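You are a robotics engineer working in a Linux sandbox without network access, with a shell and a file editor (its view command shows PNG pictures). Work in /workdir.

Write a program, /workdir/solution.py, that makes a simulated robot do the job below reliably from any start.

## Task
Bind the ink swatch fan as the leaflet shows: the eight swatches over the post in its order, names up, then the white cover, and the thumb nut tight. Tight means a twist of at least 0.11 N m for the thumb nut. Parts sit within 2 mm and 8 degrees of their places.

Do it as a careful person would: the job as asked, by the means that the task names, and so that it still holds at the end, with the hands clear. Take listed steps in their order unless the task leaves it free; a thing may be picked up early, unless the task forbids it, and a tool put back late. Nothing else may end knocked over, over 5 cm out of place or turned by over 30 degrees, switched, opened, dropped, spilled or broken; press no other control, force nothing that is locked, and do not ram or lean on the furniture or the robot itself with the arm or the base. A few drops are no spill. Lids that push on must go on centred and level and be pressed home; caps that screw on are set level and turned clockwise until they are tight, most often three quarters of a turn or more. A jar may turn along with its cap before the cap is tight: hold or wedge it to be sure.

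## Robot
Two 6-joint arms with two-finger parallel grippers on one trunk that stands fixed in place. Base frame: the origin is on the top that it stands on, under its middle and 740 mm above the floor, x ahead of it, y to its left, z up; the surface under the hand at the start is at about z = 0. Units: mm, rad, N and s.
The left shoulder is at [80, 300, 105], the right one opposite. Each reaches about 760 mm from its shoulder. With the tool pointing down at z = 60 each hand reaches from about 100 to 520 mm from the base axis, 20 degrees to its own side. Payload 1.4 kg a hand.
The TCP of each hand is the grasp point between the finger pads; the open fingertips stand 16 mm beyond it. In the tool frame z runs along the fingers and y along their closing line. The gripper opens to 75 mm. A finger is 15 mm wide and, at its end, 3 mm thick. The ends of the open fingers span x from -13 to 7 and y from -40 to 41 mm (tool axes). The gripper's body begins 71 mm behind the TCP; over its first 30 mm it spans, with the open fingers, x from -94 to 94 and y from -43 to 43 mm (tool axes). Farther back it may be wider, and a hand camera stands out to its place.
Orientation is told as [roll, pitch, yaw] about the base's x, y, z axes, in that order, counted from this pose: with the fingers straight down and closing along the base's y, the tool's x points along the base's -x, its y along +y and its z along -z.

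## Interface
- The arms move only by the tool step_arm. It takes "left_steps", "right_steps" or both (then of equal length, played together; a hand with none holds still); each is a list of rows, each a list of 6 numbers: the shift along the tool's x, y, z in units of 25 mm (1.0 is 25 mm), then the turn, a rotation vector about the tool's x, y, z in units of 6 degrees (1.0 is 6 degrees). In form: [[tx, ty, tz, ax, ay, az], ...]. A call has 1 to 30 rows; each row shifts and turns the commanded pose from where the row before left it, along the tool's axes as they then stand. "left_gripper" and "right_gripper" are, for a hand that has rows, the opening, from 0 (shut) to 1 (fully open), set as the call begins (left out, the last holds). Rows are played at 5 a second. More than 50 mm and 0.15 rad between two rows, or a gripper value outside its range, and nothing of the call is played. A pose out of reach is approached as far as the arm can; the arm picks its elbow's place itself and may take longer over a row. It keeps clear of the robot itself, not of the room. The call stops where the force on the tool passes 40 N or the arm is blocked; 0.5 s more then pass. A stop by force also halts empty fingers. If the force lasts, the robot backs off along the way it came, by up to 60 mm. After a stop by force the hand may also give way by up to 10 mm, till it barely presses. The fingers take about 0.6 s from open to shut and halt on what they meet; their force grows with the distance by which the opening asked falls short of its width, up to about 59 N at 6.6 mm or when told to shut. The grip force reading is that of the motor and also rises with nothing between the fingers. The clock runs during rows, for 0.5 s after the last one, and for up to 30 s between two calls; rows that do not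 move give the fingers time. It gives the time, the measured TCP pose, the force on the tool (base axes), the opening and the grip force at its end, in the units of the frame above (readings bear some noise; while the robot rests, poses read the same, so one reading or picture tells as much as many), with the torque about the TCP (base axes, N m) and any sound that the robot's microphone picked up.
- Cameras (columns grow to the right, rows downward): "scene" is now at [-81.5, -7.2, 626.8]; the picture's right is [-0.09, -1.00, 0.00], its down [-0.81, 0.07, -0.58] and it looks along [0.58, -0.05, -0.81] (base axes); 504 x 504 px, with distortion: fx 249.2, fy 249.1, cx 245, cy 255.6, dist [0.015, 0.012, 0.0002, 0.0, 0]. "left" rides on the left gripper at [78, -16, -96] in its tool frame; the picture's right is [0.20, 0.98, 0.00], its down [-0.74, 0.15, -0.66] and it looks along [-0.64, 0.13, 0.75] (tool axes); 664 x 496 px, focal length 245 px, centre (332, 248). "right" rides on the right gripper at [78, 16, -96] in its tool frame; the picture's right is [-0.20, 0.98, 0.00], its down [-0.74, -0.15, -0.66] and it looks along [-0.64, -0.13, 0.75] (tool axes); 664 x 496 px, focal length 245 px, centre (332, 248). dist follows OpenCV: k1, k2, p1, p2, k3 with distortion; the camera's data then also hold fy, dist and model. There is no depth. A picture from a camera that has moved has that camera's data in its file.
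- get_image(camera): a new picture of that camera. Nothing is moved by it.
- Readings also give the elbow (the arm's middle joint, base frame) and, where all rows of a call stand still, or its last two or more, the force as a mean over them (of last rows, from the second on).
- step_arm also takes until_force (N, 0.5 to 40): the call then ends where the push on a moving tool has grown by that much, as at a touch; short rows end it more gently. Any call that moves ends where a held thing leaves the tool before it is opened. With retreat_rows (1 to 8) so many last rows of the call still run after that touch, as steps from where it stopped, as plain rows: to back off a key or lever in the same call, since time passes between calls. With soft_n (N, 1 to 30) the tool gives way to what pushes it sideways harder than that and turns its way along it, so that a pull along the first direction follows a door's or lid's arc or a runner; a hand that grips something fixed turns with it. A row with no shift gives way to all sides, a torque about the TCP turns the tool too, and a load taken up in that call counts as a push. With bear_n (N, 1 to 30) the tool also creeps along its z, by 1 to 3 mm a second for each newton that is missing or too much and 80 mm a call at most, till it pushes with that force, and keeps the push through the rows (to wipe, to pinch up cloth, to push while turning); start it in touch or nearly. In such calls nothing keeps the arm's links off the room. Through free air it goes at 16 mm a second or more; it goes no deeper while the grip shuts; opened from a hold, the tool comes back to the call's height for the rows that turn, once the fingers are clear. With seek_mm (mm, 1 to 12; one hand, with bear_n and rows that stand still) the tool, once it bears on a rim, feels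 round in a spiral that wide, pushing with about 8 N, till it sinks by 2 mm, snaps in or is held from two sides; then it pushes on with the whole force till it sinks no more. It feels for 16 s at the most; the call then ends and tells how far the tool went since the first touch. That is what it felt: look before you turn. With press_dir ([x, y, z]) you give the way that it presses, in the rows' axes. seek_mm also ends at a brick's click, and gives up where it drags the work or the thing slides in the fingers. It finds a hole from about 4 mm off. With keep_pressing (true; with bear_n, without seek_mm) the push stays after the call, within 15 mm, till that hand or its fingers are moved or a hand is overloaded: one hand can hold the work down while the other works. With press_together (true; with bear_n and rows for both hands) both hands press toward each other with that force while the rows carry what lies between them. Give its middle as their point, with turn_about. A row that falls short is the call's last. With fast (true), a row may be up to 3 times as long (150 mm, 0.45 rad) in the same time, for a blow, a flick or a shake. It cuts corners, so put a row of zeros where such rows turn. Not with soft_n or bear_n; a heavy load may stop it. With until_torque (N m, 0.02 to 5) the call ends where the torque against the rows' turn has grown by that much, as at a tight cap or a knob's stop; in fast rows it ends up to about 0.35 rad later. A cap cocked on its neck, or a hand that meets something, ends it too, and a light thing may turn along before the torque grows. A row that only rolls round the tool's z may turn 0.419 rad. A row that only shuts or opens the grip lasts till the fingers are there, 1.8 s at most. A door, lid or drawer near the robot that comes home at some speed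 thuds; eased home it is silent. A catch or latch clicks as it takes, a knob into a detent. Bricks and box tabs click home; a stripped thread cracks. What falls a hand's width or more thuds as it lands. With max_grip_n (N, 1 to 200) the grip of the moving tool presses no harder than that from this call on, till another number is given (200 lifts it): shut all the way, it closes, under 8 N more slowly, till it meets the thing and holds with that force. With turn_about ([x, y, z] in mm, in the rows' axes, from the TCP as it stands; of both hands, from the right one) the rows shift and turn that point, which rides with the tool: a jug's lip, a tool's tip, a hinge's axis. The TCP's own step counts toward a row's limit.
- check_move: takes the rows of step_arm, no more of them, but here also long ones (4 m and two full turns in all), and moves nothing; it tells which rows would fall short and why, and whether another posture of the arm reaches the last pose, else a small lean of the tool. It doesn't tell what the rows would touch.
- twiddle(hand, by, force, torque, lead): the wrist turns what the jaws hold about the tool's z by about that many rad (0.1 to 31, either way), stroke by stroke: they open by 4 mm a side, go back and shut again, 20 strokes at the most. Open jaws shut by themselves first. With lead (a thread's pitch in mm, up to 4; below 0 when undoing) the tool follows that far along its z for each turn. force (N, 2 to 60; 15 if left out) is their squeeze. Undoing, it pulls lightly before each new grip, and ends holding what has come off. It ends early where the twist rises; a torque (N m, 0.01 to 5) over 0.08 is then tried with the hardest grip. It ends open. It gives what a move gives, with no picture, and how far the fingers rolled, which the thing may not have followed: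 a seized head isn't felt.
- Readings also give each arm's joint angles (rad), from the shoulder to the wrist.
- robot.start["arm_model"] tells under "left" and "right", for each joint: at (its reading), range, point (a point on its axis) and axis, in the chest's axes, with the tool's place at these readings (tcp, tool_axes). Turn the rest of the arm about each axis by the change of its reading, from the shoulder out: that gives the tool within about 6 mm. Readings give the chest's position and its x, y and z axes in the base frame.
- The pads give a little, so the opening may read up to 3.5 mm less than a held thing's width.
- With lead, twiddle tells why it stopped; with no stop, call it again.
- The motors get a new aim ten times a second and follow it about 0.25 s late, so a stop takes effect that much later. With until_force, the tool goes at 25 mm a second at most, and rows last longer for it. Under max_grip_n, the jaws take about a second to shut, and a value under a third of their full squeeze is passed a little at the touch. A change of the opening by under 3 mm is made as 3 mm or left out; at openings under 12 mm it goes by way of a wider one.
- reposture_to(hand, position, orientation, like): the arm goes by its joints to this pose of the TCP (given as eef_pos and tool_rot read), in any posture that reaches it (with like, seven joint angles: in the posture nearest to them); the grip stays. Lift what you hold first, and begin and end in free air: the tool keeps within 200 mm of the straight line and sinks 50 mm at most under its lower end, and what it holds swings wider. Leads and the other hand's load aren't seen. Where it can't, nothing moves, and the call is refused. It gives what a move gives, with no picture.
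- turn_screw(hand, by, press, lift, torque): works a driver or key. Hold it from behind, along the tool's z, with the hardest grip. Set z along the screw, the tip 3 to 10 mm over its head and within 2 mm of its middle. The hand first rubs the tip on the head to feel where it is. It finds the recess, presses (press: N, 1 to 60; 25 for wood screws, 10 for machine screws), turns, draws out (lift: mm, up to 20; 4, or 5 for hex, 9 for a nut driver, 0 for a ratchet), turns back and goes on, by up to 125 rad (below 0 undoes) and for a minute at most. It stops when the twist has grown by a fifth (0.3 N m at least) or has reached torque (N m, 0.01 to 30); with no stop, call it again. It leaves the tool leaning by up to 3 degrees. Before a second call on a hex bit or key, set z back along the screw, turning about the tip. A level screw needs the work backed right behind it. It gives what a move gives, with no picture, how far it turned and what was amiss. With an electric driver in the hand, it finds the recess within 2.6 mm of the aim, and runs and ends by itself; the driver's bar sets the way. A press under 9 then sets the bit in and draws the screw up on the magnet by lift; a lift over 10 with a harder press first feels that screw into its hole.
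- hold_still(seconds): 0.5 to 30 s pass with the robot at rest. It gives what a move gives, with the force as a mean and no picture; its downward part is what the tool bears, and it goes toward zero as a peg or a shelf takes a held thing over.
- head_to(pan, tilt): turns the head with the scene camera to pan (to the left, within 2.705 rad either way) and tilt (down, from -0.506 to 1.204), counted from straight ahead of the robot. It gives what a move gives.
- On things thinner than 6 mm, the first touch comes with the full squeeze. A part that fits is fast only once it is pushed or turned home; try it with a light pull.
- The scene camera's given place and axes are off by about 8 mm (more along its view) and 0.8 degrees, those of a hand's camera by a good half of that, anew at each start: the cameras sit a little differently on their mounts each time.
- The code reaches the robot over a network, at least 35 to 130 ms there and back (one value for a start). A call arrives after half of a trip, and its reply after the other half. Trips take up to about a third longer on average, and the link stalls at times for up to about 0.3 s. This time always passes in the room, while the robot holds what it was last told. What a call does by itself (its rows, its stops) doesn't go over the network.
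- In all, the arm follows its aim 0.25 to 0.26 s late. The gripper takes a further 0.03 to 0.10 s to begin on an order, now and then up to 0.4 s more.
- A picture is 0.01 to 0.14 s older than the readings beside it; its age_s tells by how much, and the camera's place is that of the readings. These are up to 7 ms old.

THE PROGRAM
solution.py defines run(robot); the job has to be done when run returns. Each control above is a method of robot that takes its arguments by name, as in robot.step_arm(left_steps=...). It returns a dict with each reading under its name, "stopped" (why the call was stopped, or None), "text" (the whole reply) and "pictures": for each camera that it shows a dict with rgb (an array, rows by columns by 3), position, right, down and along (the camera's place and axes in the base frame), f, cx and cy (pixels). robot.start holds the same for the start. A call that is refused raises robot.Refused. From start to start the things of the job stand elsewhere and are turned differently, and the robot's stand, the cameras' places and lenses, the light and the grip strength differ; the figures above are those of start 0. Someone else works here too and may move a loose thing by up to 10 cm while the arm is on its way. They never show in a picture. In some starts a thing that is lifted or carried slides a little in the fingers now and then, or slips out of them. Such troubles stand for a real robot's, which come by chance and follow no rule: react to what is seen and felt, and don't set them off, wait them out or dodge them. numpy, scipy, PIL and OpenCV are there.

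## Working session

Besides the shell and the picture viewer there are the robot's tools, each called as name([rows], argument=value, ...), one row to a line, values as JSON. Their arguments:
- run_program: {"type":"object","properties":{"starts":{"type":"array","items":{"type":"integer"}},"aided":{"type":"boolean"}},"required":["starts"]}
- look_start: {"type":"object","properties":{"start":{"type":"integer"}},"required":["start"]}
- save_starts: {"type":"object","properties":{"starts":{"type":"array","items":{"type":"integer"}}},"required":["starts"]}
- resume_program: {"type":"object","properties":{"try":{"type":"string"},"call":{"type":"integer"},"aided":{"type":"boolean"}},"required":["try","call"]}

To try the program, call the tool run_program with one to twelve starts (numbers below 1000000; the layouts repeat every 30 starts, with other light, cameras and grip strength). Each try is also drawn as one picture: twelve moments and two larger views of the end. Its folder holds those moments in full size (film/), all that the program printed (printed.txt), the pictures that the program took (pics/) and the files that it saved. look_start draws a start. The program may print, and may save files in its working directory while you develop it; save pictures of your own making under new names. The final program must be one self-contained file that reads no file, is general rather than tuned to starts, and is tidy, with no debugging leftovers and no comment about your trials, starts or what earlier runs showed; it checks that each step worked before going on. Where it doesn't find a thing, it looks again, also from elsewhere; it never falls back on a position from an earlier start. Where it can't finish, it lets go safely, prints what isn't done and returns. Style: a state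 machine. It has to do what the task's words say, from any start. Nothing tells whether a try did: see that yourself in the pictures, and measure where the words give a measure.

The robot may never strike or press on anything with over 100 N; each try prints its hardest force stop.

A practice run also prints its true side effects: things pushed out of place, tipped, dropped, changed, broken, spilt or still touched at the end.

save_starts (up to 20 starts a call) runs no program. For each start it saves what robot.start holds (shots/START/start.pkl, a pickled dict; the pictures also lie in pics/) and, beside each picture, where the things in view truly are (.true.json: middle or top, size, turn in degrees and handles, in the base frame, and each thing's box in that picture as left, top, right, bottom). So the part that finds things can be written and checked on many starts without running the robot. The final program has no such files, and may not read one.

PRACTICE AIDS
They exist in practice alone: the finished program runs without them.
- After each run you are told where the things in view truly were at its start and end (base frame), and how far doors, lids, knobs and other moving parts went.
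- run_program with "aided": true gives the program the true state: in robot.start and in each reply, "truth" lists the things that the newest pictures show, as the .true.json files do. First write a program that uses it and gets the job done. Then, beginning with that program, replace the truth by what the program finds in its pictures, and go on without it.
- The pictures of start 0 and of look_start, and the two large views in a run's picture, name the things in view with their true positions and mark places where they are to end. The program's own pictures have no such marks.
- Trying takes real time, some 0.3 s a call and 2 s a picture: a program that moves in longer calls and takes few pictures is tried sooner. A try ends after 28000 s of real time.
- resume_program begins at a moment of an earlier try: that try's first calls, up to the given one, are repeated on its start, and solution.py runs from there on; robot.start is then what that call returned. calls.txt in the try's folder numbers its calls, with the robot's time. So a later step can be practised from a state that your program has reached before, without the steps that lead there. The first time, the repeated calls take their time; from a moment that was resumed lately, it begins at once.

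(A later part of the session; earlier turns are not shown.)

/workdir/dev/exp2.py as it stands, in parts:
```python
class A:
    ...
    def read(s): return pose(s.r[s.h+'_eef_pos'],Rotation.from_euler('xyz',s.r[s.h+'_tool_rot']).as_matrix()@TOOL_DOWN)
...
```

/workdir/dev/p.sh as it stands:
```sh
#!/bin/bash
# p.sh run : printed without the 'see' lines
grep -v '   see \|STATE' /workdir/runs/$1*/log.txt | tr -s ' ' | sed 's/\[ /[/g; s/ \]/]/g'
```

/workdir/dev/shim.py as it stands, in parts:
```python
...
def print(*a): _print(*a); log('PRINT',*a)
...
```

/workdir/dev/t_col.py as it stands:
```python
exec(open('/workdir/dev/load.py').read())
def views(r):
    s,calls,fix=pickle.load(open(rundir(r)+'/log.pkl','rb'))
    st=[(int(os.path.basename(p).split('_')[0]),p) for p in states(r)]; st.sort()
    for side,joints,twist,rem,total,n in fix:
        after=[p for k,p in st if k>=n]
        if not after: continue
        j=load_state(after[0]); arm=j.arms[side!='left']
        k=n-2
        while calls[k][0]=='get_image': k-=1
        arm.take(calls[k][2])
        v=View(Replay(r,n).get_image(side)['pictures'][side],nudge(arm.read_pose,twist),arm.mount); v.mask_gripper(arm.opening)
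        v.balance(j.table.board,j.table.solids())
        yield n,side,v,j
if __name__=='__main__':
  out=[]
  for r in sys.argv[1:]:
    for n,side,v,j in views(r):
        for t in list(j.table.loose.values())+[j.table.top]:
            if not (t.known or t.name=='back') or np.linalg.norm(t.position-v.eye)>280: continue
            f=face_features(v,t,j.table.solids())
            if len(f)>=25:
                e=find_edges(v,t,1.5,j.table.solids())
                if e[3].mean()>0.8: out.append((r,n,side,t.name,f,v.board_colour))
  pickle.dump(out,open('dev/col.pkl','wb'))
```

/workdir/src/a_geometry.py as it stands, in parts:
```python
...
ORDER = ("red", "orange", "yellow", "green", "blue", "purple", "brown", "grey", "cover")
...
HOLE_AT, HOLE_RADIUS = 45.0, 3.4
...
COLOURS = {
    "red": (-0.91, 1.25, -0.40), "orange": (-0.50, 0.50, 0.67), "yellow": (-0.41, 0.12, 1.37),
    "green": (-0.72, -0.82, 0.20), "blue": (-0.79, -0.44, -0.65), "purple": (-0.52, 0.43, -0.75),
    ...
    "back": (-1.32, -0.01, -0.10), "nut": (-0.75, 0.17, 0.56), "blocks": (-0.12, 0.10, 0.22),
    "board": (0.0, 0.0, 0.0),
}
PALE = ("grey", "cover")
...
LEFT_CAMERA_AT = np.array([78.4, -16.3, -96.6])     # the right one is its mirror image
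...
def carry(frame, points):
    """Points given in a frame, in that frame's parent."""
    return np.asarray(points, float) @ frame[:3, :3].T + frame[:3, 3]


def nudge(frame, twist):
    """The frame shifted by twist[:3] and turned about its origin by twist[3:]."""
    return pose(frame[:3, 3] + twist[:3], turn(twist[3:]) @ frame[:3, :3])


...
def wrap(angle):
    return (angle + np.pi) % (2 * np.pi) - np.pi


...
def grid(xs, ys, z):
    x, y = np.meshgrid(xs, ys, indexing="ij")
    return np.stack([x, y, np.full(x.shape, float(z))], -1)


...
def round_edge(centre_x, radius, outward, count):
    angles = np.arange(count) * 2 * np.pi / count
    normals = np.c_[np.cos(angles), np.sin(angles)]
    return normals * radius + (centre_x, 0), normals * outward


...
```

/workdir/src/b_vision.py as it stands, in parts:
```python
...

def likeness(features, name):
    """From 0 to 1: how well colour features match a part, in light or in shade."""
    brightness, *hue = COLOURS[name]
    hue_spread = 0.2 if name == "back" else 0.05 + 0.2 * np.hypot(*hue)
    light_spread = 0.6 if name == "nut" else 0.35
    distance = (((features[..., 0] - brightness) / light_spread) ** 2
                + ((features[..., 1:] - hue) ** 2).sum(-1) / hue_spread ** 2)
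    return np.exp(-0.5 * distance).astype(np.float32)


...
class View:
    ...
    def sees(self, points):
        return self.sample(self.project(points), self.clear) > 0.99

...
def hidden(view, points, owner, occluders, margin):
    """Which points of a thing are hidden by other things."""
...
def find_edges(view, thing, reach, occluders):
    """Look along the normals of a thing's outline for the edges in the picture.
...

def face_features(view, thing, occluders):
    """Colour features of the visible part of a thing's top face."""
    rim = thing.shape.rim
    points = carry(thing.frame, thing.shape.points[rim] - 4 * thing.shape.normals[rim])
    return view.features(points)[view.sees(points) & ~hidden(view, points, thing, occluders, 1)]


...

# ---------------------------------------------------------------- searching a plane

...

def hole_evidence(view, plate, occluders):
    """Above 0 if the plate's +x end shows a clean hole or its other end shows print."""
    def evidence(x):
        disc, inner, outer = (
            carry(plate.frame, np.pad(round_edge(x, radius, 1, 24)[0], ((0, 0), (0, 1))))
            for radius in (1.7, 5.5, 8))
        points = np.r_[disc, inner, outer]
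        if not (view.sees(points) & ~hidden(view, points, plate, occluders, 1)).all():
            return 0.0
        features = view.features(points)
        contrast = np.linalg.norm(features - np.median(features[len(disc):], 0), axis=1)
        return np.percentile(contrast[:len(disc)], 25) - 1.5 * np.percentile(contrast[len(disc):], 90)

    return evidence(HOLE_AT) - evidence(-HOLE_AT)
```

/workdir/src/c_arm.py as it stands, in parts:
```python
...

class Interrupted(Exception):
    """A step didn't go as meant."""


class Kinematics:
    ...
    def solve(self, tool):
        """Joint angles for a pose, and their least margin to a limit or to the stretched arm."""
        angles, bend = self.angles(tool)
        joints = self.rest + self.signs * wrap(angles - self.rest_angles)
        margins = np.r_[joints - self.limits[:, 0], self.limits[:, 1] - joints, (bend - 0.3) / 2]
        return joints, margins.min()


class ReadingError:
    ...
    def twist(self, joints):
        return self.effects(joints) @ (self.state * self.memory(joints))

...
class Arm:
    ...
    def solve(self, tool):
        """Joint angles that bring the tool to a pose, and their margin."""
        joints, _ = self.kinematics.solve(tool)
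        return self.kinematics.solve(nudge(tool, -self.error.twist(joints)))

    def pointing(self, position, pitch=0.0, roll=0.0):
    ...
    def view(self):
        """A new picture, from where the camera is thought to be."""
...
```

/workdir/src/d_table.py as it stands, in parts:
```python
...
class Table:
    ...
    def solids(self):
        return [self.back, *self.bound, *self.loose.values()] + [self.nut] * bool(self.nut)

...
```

```bash
cd /workdir; cut -c1-260 runs/016*/log.txt
```

```text
[0 0s] left hand would fall short: row 22, 23, 24, 25, 26, 27, 28, 29 (row 22: the arm would meet the robot's body; short by 7.0 mm and 0.0 rad; no clear posture reaches the last pose from here; it does with the tool turned by [-0.367, 0.367, 0.0] rad about th
[0 0s] 0 27 0 155 robot's body j2 -0.21 j3 2.41 m 0.60 | ok | ok | 130 robot's body j2 -0.52 j3 2.60 m 0.46
[0 0s] 0 27 -15 190 robot's body j2 -0.34 j3 2.49 m 0.57 | 120 robot's body j2 -0.75 j3 2.69 m 0.37 | 140 robot's body j2 -0.64 j3 2.65 m 0.40 | 140 robot's body j2 -0.78 j3 2.73 m 0.33
[0 0s] 0 27 -29 200 robot's body j2 -0.56 j3 2.65 m 0.40 | 125 robot's body j2 -1.04 j3 2.80 m 0.26 | 160 robot's body j2 -0.84 j3 2.77 m 0.29 | 140 robot's body j2 -1.07 j3 2.86 m 0.20
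[0 0s] 0 40 0 150 robot's body j2 -0.25 j3 2.38 m 0.53 | ok | ok | 130 robot's body j2 -0.54 j3 2.55 m 0.41
[0 0s] 0 40 -15 185 robot's body j2 -0.38 j3 2.46 m 0.60 | 125 robot's body j2 -0.73 j3 2.63 m 0.43 | 135 robot's body j2 -0.68 j3 2.61 m 0.44 | 145 robot's body j2 -0.76 j3 2.67 m 0.38
[0 0s] 0 40 -29 205 robot's body j2 -0.55 j3 2.60 m 0.46 | 125 robot's body j2 -1.04 j3 2.75 m 0.31 | 155 robot's body j2 -0.87 j3 2.72 m 0.33 | 140 robot's body j2 -1.07 j3 2.81 m 0.25
[0 0s] 0 62 0 140 robot's body j2 -0.32 j3 2.34 m 0.42 | ok | ok | 125 robot's body j2 -0.58 j3 2.48 m 0.30
[0 0s] 0 62 -15 175 robot's body j2 -0.45 j3 2.41 m 0.62 | 120 robot's body j2 -0.76 j3 2.55 m 0.44 | 125 robot's body j2 -0.73 j3 2.54 m 0.45 | 145 robot's body j2 -0.77 j3 2.59 m 0.45
[0 0s] 0 62 -29 205 robot's body j2 -0.57 j3 2.52 m 0.54 | 135 robot's body j2 -0.97 j3 2.65 m 0.40 | 150 robot's body j2 -0.90 j3 2.64 m 0.41 | 150 robot's body j2 -1.01 j3 2.72 m 0.34
[0 0s] 0 85 0 ok | ok | ok | ok
[0 0s] 0 85 -15 155 robot's body j2 -0.55 j3 2.36 m 0.48 | ok | ok | 135 robot's body j2 -0.81 j3 2.50 m 0.33
[0 0s] 0 85 -29 195 robot's body j2 -0.63 j3 2.45 m 0.61 | 130 robot's body j2 -0.97 j3 2.56 m 0.45 | 130 robot's body j2 -0.97 j3 2.56 m 0.45 | 150 robot's body j2 -0.99 j3 2.62 m 0.43
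[0 0s] 0 110 0 ok | ok | ok | ok
[0 0s] 0 110 -15 ok | ok | ok | 120 robot's body j2 -0.84 j3 2.41 m 0.19
[0 0s] 0 110 -29 170 robot's body j2 -0.73 j3 2.38 m 0.55 | ok | ok | 140 robot's body j2 -0.99 j3 2.52 m 0.32
[0 0s] -40 27 0 155 robot's body j2 -0.21 j3 2.41 m 0.60 | ok | 120 robot's body j2 -0.42 j3 2.55 m 0.50 | 130 robot's body j2 -0.52 j3 2.60 m 0.46
[0 0s] -40 27 -15 190 robot's body j2 -0.34 j3 2.49 m 0.57 | 120 robot's body j2 -0.75 j3 2.69 m 0.37 | 140 robot's body j2 -0.64 j3 2.65 m 0.40 | 140 robot's body j2 -0.78 j3 2.73 m 0.33
[0 0s] -40 27 -29 200 robot's body j2 -0.56 j3 2.65 m 0.40 | 125 robot's body j2 -1.04 j3 2.80 m 0.26 | 155 robot's body j2 -0.87 j3 2.77 m 0.28 | 145 robot's body j2 -1.05 j3 2.86 m 0.20
[0 0s] -40 40 0 150 robot's body j2 -0.25 j3 2.38 m 0.53 | ok | ok | 130 robot's body j2 -0.54 j3 2.55 m 0.41
[0 0s] -40 40 -15 185 robot's body j2 -0.38 j3 2.46 m 0.60 | 125 robot's body j2 -0.73 j3 2.63 m 0.43 | 135 robot's body j2 -0.68 j3 2.61 m 0.44 | 145 robot's body j2 -0.76 j3 2.67 m 0.38
[0 0s] -40 40 -29 205 robot's body j2 -0.55 j3 2.60 m 0.46 | 125 robot's body j2 -1.04 j3 2.75 m 0.31 | 155 robot's body j2 -0.87 j3 2.72 m 0.33 | 140 robot's body j2 -1.07 j3 2.81 m 0.25
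[0 0s] -40 62 0 140 robot's body j2 -0.32 j3 2.34 m 0.42 | ok | ok | 125 robot's body j2 -0.58 j3 2.48 m 0.30
[0 0s] -40 62 -15 175 robot's body j2 -0.45 j3 2.41 m 0.62 | 120 robot's body j2 -0.76 j3 2.55 m 0.44 | 120 robot's body j2 -0.76 j3 2.55 m 0.44 | 145 robot's body j2 -0.77 j3 2.59 m 0.45
[0 0s] -40 62 -29 205 robot's body j2 -0.57 j3 2.52 m 0.54 | 135 robot's body j2 -0.97 j3 2.65 m 0.40 | 150 robot's body j2 -0.90 j3 2.64 m 0.41 | 150 robot's body j2 -1.01 j3 2.72 m 0.34
[0 0s] -40 85 0 ok | ok | ok | ok
[0 0s] -40 85 -15 155 robot's body j2 -0.55 j3 2.36 m 0.48 | ok | ok | 135 robot's body j2 -0.81 j3 2.50 m 0.33
[0 0s] -40 85 -29 195 robot's body j2 -0.63 j3 2.45 m 0.61 | 130 robot's body j2 -0.97 j3 2.56 m 0.45 | 130 robot's body j2 -0.97 j3 2.56 m 0.45 | 150 robot's body j2 -0.99 j3 2.62 m 0.43
[0 0s] -40 110 0 ok | ok | ok | ok
[0 0s] -40 110 -15 ok | ok | ok | 120 robot's body j2 -0.84 j3 2.41 m 0.19
[0 0s] -40 110 -29 170 robot's body j2 -0.73 j3 2.38 m 0.55 | ok | ok | 140 robot's body j2 -0.99 j3 2.52 m 0.32
[0 0s] -70 27 0 155 robot's body j2 -0.21 j3 2.41 m 0.60 | ok | 145 robot's body j2 -0.31 j3 2.48 m 0.57 | 155 robot's body j2 -0.40 j3 2.54 m 0.52
[0 0s] -70 27 -15 190 robot's body j2 -0.34 j3 2.49 m 0.57 | ok | 160 robot's body j2 -0.54 j3 2.61 m 0.44 | 170 robot's body j2 -0.62 j3 2.68 m 0.38
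[0 0s] -70 27 -29 200 robot's body j2 -0.56 j3 2.65 m 0.40 | 130 robot's body j2 -1.01 j3 2.80 m 0.26 | 180 robot's body j2 -0.72 j3 2.74 m 0.32 | 190 robot's body j2 -0.78 j3 2.82 m 0.23
[0 0s] -70 40 0 150 robot's body j2 -0.25 j3 2.38 m 0.53 | ok | 145 robot's body j2 -0.33 j3 2.44 m 0.51 | 150 robot's body j2 -0.44 j3 2.51 m 0.46
[0 0s] -70 40 -15 185 robot's body j2 -0.38 j3 2.46 m 0.60 | 120 robot's body j2 -0.75 j3 2.64 m 0.42 | 155 robot's body j2 -0.58 j3 2.57 m 0.48 | 160 robot's body j2 -0.69 j3 2.65 m 0.40
[0 0s] -70 40 -29 205 robot's body j2 -0.55 j3 2.60 m 0.46 | 125 robot's body j2 -1.04 j3 2.75 m 0.31 | 170 robot's body j2 -0.79 j3 2.71 m 0.35 | 180 robot's body j2 -0.86 j3 2.78 m 0.27
[0 0s] -70 62 0 140 robot's body j2 -0.32 j3 2.34 m 0.42 | ok | 140 robot's body j2 -0.38 j3 2.38 m 0.40 | 145 robot's body j2 -0.49 j3 2.44 m 0.35
[0 0s] -70 62 -15 170 robot's body j2 -0.47 j3 2.42 m 0.61 | 120 robot's body j2 -0.76 j3 2.55 m 0.44 | 140 robot's body j2 -0.66 j3 2.52 m 0.50 | 145 robot's body j2 -0.77 j3 2.59 m 0.45
[0 0s] -70 62 -29 205 robot's body j2 -0.57 j3 2.52 m 0.54 | 135 robot's body j2 -0.97 j3 2.65 m 0.40 | 145 robot's body j2 -0.92 j3 2.65 m 0.41 | 155 robot's body j2 -0.99 j3 2.71 m 0.34
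[0 0s] -70 85 0 ok | ok | ok | ok
[0 0s] -70 85 -15 155 robot's body j2 -0.55 j3 2.36 m 0.48 | ok | ok | 135 robot's body j2 -0.81 j3 2.50 m 0.33
[0 0s] -70 85 -29 195 robot's body j2 -0.63 j3 2.45 m 0.61 | 130 robot's body j2 -0.97 j3 2.56 m 0.45 | 130 robot's body j2 -0.97 j3 2.56 m 0.45 | 150 robot's body j2 -0.99 j3 2.62 m 0.43
[0 0s] -70 110 0 ok | ok | ok | ok
[0 0s] -70 110 -15 ok | ok | ok | 120 robot's body j2 -0.84 j3 2.41 m 0.19
[0 0s] -70 110 -29 170 robot's body j2 -0.73 j3 2.38 m 0.55 | ok | ok | 135 robot's body j2 -1.01 j3 2.52 m 0.30
```

```bash
cd /workdir; python3 - <<'E'
def sub(p,a,b):
    s=open(p).read(); assert s.count(a)==1,(p,a,s.count(a)); open(p,'w').write(s.replace(a,b))
A,B,C,D,E_,F=['src/'+n+'.py' for n in 'a_geometry b_vision c_arm d_table e_plan f_job'.split()]
s=open(A).read(); i=s.index('    "red": (-0.91'); j=s.index('    "board": (0.0')
s=s[:i]+'''    "red": (-0.94, 1.31, -0.46), "orange": (-0.56, 0.52, 0.76), "yellow": (-0.6, 0.13, 1.58),
    "green": (-0.72, -0.89, 0.20), "blue": (-0.84, -0.48, -0.66), "purple": (-0.5, 0.46, -0.8),
    "brown": (-0.89, 0.31, 0.18), "grey": (-0.04, -0.06, -0.10), "cover": (0.22, -0.05, -0.09),
    "back": (-1.28, -0.03, -0.12), "nut": (-0.7, 0.18, 0.61), "blocks": (-0.12, 0.10, 0.22),
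'''+s[j:]
open(A,'w').write(s)
sub(B,'''def likeness(features, name):
    """From 0 to 1: how well colour features match a part, in light or in shade."""
''','''def mismatch(features, name):
    """How far colour features are from a part's, in light or in shade: a squared distance."""
''')
sub(B,'''    distance = (((features[..., 0] - brightness) / light_spread) ** 2
                + ((features[..., 1:] - hue) ** 2).sum(-1) / hue_spread ** 2)
    return np.exp(-0.5 * distance).astype(np.float32)
''','''    return (((features[..., 0] - brightness) / light_spread) ** 2
            + ((features[..., 1:] - hue) ** 2).sum(-1) / hue_spread ** 2)


def likeness(features, name):
    return np.exp(-0.5 * mismatch(features, name)).astype(np.float32)
''')
s=open(B).read(); i=s.index('def face_features'); j=s.index('# ---------------------------------------------------------------- searching a plane')
s=s[:i]+'''def visible(view, points, thing, occluders):
    return view.sees(points) & ~hidden(view, points, thing, occluders, 1)


def colour_share(view, thing, occluders=()):
    """The share of a thing's top face whose colour fits the thing better than it fits others."""
    rim = thing.shape.rim
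    points = carry(thing.frame, thing.shape.points[rim] - 4 * thing.shape.normals[rim])
    features = view.features(points)[visible(view, points, thing, occluders)]
    if len(features) < 12:
        return 0.0
    alike = PALE + ("board",) if thing.name in PALE else (thing.name,)
    rivals = [mismatch(features, name) for name in ORDER + ("back", "board") if name not in alike]
    return (np.min([mismatch(features, name) for name in alike], 0) < np.min(rivals, 0)).mean()


def shows_print(view, plate, occluders=()):
    """Whether a plate shows lettering along its middle; None if too little of that is in view."""
    points = carry(plate.frame, grid(np.arange(-24, 25, 1.0), np.arange(-4, 5, 1.0), 0))
    seen = visible(view, points.reshape(-1, 3), plate, occluders).reshape(points.shape[:2])
    seen = seen[4:] & seen[:-4]
    if seen.mean() < 0.5:
        return None
    brightness = view.features(points)[..., 0]
    contrast = np.percentile(np.abs(brightness[4:] + brightness[:-4] - 2 * brightness[2:-2])[seen], 80)
    view.contrast = contrast
    return contrast > 0.1


def hole_evidence(view, plate, occluders):
    """Above 0 if the plate's +x end shows a clean hole or its other end shows print."""
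    def evidence(x):
        disc, inner, outer = (
            carry(plate.frame, np.pad(round_edge(x, radius, 1, 24)[0], ((0, 0), (0, 1))))
            for radius in (1.7, 5.5, 8))
        points = np.r_[disc, inner, outer]
        if not visible(view, points, plate, occluders).all():
            return 0.0
        features = view.features(points)
        contrast = np.linalg.norm(features - np.median(features[len(disc):], 0), axis=1)
        return np.percentile(contrast[:len(disc)], 25) - 1.5 * np.percentile(contrast[len(disc):], 90)

    return evidence(HOLE_AT) - evidence(-HOLE_AT)


'''+s[j:s.index('def hole_evidence')].rstrip()+'\n'
open(B,'w').write(s)
sub(C,'''        joints, _ = self.kinematics.solve(tool)
        return self.kinematics.solve(nudge(tool, -self.error.twist(joints)))
''','''        joints, margin = self.kinematics.solve(tool)
        for _ in range(2):
            joints, margin = self.kinematics.solve(nudge(tool, -self.error.twist(joints)))
        return joints, margin
''')
sub(C,'''        """Joint angles for a pose, and their least margin to a limit or to the stretched arm."""
        angles, bend = self.angles(tool)
        joints = self.rest + self.signs * wrap(angles - self.rest_angles)
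        margins = np.r_[joints - self.limits[:, 0], self.limits[:, 1] - joints, (bend - 0.3) / 2]
''','''        """Joint angles for a pose, and their margin to a limit, the stretched arm or its own foot."""
        angles, bend = self.angles(tool)
        joints = self.rest + self.signs * wrap(angles - self.rest_angles)
        radii = np.linalg.norm((carry(tool, NEAR_FOOT) - self.points[0])[:, :2], axis=1)
        margins = np.r_[joints - self.limits[:, 0], self.limits[:, 1] - joints, (bend - 0.3) / 2,
                        (radii - FOOT_ROOM) / 150]
''')
sub(C,'''

class Interrupted''','''NEAR_FOOT = np.array([(0, 0, 0), LEFT_CAMERA_AT * (1, 0, 1)])   # the TCP and the camera ...
FOOT_ROOM = np.array([145, 88])                                 # ... keep this far from the arm's foot


class Interrupted''')
E
cat > /tmp/t.py <<'E'
exec(open('/workdir/dev/t_col.py').read().split("if __name__")[0])
import collections
R=collections.defaultdict(list)
for r in ('015_start0','015_start1','015_start6','015_start15'):
    for n,side,v,j in views(r):
        for t in list(j.table.loose.values())+[j.table.top]:
            if np.linalg.norm(t.position-v.eye)>280 or t.name=='back': continue
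            e=find_edges(v,t,1.5,j.table.solids())
            if len(e[3])>25 and e[3].mean()>0.8:
                p=shows_print(v,t,j.table.solids()) if t.name!='nut' else None
                R[t.name,r[4:]].append((colour_share(v,t,j.table.solids()),np.nan if p is None else v.contrast))
for k in sorted(R):
    m=np.array(R[k]); c=m[:,1][np.isfinite(m[:,1])]
    print(k,len(m),'share',np.sort(m[:,0])[:3],'contrast',len(c),np.percentile(c,[0,50,100]) if len(c) else '')
E
python3 /tmp/t.py | tr -s ' '
```

```text
('blue', 'start0') 6 share [1. 1. 1.] contrast 4 [0.6 0.65 1.26]
('blue', 'start1') 16 share [1. 1. 1.] contrast 13 [1.08 1.31 1.69]
('blue', 'start15') 9 share [1. 1. 1.] contrast 4 [1. 1.49 1.53]
('blue', 'start6') 18 share [0.91 0.92 0.94] contrast 13 [1.26 1.42 1.67]
('brown', 'start0') 14 share [1. 1. 1.] contrast 13 [0.96 1.02 1.22]
('brown', 'start1') 17 share [1. 1. 1.] contrast 16 [0.51 0.71 1.27]
('brown', 'start15') 10 share [1. 1. 1.] contrast 9 [0.51 1.08 1.15]
('brown', 'start6') 25 share [0.87 0.93 0.93] contrast 17 [0.57 1.14 1.47]
('cover', 'start0') 3 share [1. 1. 1.] contrast 1 [0.49 0.49 0.49]
('cover', 'start1') 5 share [1. 1. 1.] contrast 4 [0.01 0.01 0.01]
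('cover', 'start15') 5 share [1. 1. 1.] contrast 5 [0.02 0.02 0.03]
('cover', 'start6') 26 share [0.62 0.78 0.89] contrast 19 [0.02 0.03 0.11]
('green', 'start0') 5 share [1. 1. 1.] contrast 4 [0.38 0.4 0.97]
('green', 'start1') 5 share [1. 1. 1.] contrast 4 [0.3 0.38 0.8 ]
('green', 'start15') 35 share [1. 1. 1.] contrast 34 [0.75 1.01 1.06]
('green', 'start6') 16 share [0.95 0.95 0.95] contrast 11 [0.67 0.83 0.97]
('grey', 'start0') 21 share [1. 1. 1.] contrast 21 [0.01 0.02 0.21]
('grey', 'start1') 8 share [1. 1. 1.] contrast 1 [1.05 1.05 1.05]
('grey', 'start15') 40 share [1. 1. 1.] contrast 31 [1.18 1.26 1.35]
('grey', 'start6') 14 share [1. 1. 1.] contrast 10 [0.63 1.11 1.54]
('nut', 'start0') 14 share [1. 1. 1.] contrast 0 
('nut', 'start1') 5 share [1. 1. 1.] contrast 0 
('nut', 'start15') 1 share [0.78] contrast 0 
('nut', 'start6') 36 share [1. 1. 1.] contrast 0 
('orange', 'start0') 24 share [0.92 1. 1. ] contrast 22 [0.41 0.85 1.22]
('orange', 'start1') 26 share [0.89 0.92 0.93] contrast 12 [0.28 0.67 0.78]
('orange', 'start15') 10 share [0.88 0.96 1. ] contrast 8 [0.7 0.92 1.09]
('orange', 'start6') 12 share [0.93 0.93 0.94] contrast 7 [0.57 1. 1.14]
('purple', 'start0') 22 share [1. 1. 1.] contrast 22 [0.71 0.93 0.98]
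('purple', 'start1') 5 share [1. 1. 1.] contrast 5 [0.43 0.84 0.91]
('purple', 'start15') 5 share [1. 1. 1.] contrast 5 [0.93 0.97 1.08]
('purple', 'start6') 13 share [0.94 0.94 0.95] contrast 8 [0.84 1. 1.39]
('red', 'start0') 28 share [0.89 0.89 0.89] contrast 27 [0.58 1.3 1.4 ]
('red', 'start1') 11 share [0.92 0.93 0.93] contrast 7 [0.58 0.97 1.13]
('red', 'start15') 9 share [0.94 0.95 1. ] contrast 4 [1.37 1.46 1.62]
('red', 'start6') 11 share [0.91 0.95 0.96] contrast 7 [1.1 1.43 1.5 ]
('yellow', 'start0') 14 share [1. 1. 1.] contrast 14 [0.7 0.86 0.93]
('yellow', 'start1') 36 share [1. 1. 1.] contrast 36 [0.58 0.66 0.86]
('yellow', 'start15') 4 share [1. 1. 1.] contrast 4 [0.58 0.84 1.02]
('yellow', 'start6') 4 share [1. 1. 1.] contrast 4 [0.82 0.93 1.12]
```

```bash
cd /workdir; dev/p.sh 015_start6 | grep -v 'find \|accept\|survey\|bound' | cut -c1-200
```

```text
[1 2s] TEXT head_to []
[13 32s] plan red left 0 40.0 None
[19 42s] grip 1 37.4 24.0 [-0.2 -0.4 -1. -0.1 0.1 0.]
[21 44s] in hand [-40.78 0.36 11.6]
[28 59s] touch [-0.18 -0.02 -6.3] aim [0. 0. 0.] 0.3 [1.0, -0.2, -0.5] [-40.23 0.31 11.65]
[30 62s] lowered [-0.44 0.02] [-0.3 0. 5.4 0.2 0.1 0.1] [0.9, 0.4, 1.2]
[33 65s] plan orange left 0 -35 (array([280.58, 19.12, 12.]), -135)
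[39 77s] grip 1 37.1 22.0 [-0.4 -0.5 1.1 0.1 0. -0.]
[41 79s] in hand [-35.95 0.37 13.37]
[48 91s] laid True [0.5 0.4 0. 0. 0. 0.1]
[48 91s] plan orange left 0 40.0 None
[55 106s] grip 1 37.4 23.1 [0.3 -0.9 1.3 -0.1 -0.2 0.]
[57 108s] in hand [-40.26 0.31 15.72]
[63 122s] touch [-0.06 -0.14 -2.77] aim [0. 0. 0.] 0.6 [-0.2, 0.1, 1.3] [-40. 0.34 15.5]
[66 128s] touch [0.77 0.48 -5.19] aim [0. 0. 0.] 0.2 [-0.7, 0.5, 0.1] [-39.93 0.36 15.46]
[68 130s] lowered [0.4 0.51] [0.4 0.5 1.5 0.1 -0.3 0.] [0.7, 0.4, 1.7]
[71 133s] plan yellow right -15 0 (array([280.64, -0.88, 12.]), -135)
[78 149s] grip 1 37.1 24.5 [0.7 0.1 -2.1 0. -0.2 -0.2]
[80 150s] in hand [-1.67 0.06 9.64]
[86 160s] laid True [-4.9 3.7 0. 0. 0. -0.3]
[86 160s] plan yellow left 0 40.0 None
[96 182s] grip 2 37.4 23.6 [0.2 -0.5 1.5 -0.1 -0.1 0.]
[98 184s] in hand [-40.02 0.06 15.76]
[105 200s] touch [0.35 0.61 -5.74] aim [0. 0. 0.] 0.3 [-0.9, 2.2, 0.0] [-39.69 0.14 15.12]
[107 202s] lowered [-0.67 0.98] [-0.7 1. 1.6 0.3 -0.1 -0.] [0.5, -0.3, 1.8]
[110 205s] plan green left 0 40.0 None
[116 217s] grip 1 37.4 23.5 [0.1 0.3 0.4 0.2 0.1 0.3]
[118 218s] in hand [-40.37 0.22 12.62]
[123 229s] touch [-0.3 -0.05 -5.46] aim [0. 0. 0.] 0.2 [0.1, -0.8, 1.3] [-39.87 0.12 12.35]
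[125 231s] lowered [0.03 -0.72] [-0.2 -0.7 3.7 -0.1 0. -0.3] [0.4, -0.6, 2.8]
[128 234s] plan blue right 0 -35 (array([270.64, -0.91, 12.]), 60)
[135 250s] grip 1 37.4 23.8 [-1.3 -0.3 -3.6 -0.5 0.2 -0.2]
[137 251s] in hand [-36.33 0.16 8.3]
[143 260s] laid True [-4.4 1.2 0. 0. 0. -0.2]
[143 260s] plan blue left 0 40.0 None
[150 277s] grip 1 37.4 22.0 [-1.5 1.8 1.9 0.5 -0. 0.1]
[152 278s] in hand [-41.33 0.12 15.82]
[157 288s] touch [-0.02 0.66 -4.28] aim [0. 0. 0.] 0.4 [0.9, 0.8, 1.3] [-40.87 -0.01 15.62]
[159 290s] lowered [0.43 0.52] [0.6 0.5 0.9 -0. -0.3 0.2] [1.0, -0.4, 1.5]
[162 293s] plan purple left 0 0 (array([280.58, 19.12, 12.]), -135)
[168 305s] grip 1 37.4 23.4 [-0.8 -0.8 -0.7 0.1 0.1 -0.]
[170 306s] in hand [-1.02 0.04 11.3]
[177 318s] laid True [1.4 -0. 0. 0. 0. 0.2]
[177 318s] plan purple left 0 40.0 None
[184 334s] grip 1 37.4 25.1 [-1. 0.8 1.3 -0.1 -0.1 0.1]
[186 335s] in hand [-40.58 0.21 15.59]
[192 349s] touch [-0.64 0.28 -5.85] aim [0. 0. 0.] 0.6 [-0.1, 1.7, 0.8] [-40.28 0.19 15.61]
[194 351s] lowered [-0.68 1.13] [-0.7 1.1 1. -0.3 -0.5 0.] [-0.2, 0.6, 2.4]
[200 364s] plan brown right -15 0 (array([280.58, 19.12, 12.]), -135)
[206 377s] grip 1 37.4 24.3 [0.6 0.6 -3.6 -0.2 0.2 -0.2]
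[208 378s] in hand [-2.43 -0.03 8.47]
[214 387s] laid True [-2.3 0.9 0. 0. 0. -0.1]
[214 387s] plan brown left 0 40.0 None
[222 406s] grip 1 37.4 23.4 [0.1 -1.4 1.6 -0.1 -0.1 0.2]
[224 407s] in hand [-41.28 -0.14 15.85]
[230 421s] touch [-0.44 0.23 -4.4] aim [0. 0. 0.] 0.3 [-0.6, 0.1, 1.1] [-41.19 -0.11 15.84]
[232 423s] lowered [-0.86 0.99] [-0.9 1. 0.6 -0.1 -0.3 0.] [0.4, 1.4, 1.5]
[235 426s] plan grey left 0 35 (array([270.64, -0.91, 12.]), 60)
[241 438s] grip 1 37.4 23.6 [-0.6 -0.2 0.1 -0. 0.1 0.4]
[243 439s] in hand [34.26 0.67 11.99]
[249 449s] laid True [0.1 0.6 0. 0. 0. 0.1]
[249 449s] plan grey left 0 40.0 None
[256 465s] grip 1 37.4 21.0 [0. 0.7 1.8 0.3 -0.4 0.2]
[258 466s] in hand [-40.63 0.13 15.01]
[265 480s] touch [0.18 0.22 -5.74] aim [0. 0. 0.] 0.1 [1.0, -0.7, 0.0] [-40.16 0.1 14.91]
[267 482s] lowered [0.12 -0.02] [0. -0. 1.1 0.1 -0.1 -0.1] [0.3, 0.5, 2.0]
[270 484s] plan cover left 0 40.0 None
[278 499s] grip 2 37.4 21.0 [-0.5 0.1 0.2 0.2 0.1 -0.2]
[280 500s] in hand [-40.58 0.29 10.68]
[287 515s] touch [-0.63 -0.11 -7.62] aim [0. 0. 0.] 0.2 [0.6, 0.8, 1.7] [-40.28 0.25 10.37]
[289 517s] lowered [-0.63 -0.14] [-0.6 -0.1 4.6 0.1 0.1 0.] [1.4, -1.4, 2.4]
[292 519s] plan nut left 0 0 None
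[300 534s] grip 2 23.0 24.3 [-0.1 0.1 -0.3 0.2 -0.2 0.1]
[302 535s] in hand [-0.24 0.17 7.17]
[307 547s] touch [-1.34 -0.29 -0.74] aim [0. 0. 0.] 0.4 [2.1, -1.9, 5.9] [-0.18 0.05 7.04]
[310 554s] touch [0.27 -0.05 -3.92] aim [0.28 -0.15 -0.45] 0.9 [3.4, -1.9, 5.1] [-0.57 0.13 7.19]
[314 560s] stroke 1.8 [0.07, 0.07, 0.09] 22.6 [1.15 2. 16.3] idle 0.1
[318 570s] nut True 5.7 [-0.11 1.67 1.9]
[324 582s] stroke 3.61 [0.01, 0.08, 0.03, 0.1, 0.08] 22.6 [-0.41 -0.3 18.58] idle 0.07
[328 593s] nut True 5.1 [0.57 0.36 0.31]
[334 604s] stroke 3.61 [0.08, 0.06, 0.04, 0.07, 0.07] 22.2 [0.08 0.36 17.48] idle 0.07500000000000001
[338 615s] nut True 4.5 [-0.99 -0.16 0.46]
[344 626s] stroke 3.6 [0.07, 0.07, 0.06, 0.07, 0.02] 22.6 [0.59 0.47 17.75] idle 0.07
[348 637s] nut True 3.9 [-0.25 -0.09 0.34]
[354 649s] stroke 3.6 [0.08, 0.09, 0.08, 0.08, 0.06] 22.6 [0.71 0.69 16.76] idle 0.07
[358 659s] nut True 3.4 [0.55 0.37 2.11]
[364 671s] stroke 3.6 [0.06, 0.08, 0.04, 0.08, 0.09] 23.0 [0.3 0.87 15.35] idle 0.07
[368 681s] nut True 2.7 [-1.21 -0.21 -1.72]
[374 692s] stroke 3.61 [0.12, 0.03, 0.06, 0.07, 0.04] 23.0 [1.46 1.23 13.83] idle 0.07
[378 703s] nut True 2.0 [1.49 0.29 1.71]
[384 715s] stroke 3.61 [0.08, 0.07, 0.03, 0.12, 0.09] 23.0 [0.21 0.84 15.51] idle 0.07
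[388 725s] nut True 1.6 [-0.28 0.78 0.81]
[394 736s] stroke 3.6 [0.08, 0.07, 0.11, 0.07, 0.07] 22.6 [0.09 -0.15 14.9] idle 0.07
[398 747s] nut True 0.7 [0.24 -0.3 2.1]
[404 758s] stroke 3.61 [0.12, 0.11, 0.09, 0.02, 0.07] 22.6 [-0.07 0.44 14.84] idle 0.07
[408 769s] nut True -0.0 [0.04 1.03 0.21]
[414 780s] stroke 3.6 [0.06, 0.08, 0.06, 0.06, 0.11] 22.2 [-0.64 -0.12 10.74] idle 0.07
[418 790s] nut True -0.7 [0.19 -0.93 2.88]
[421 796s] stroke 3.6 [0.3, 0.33] 22.2 [3.47 -1.74 12.13] idle 0.07
[425 804s] nut True -1.3 [-1.66 -0.25 0.6]
```

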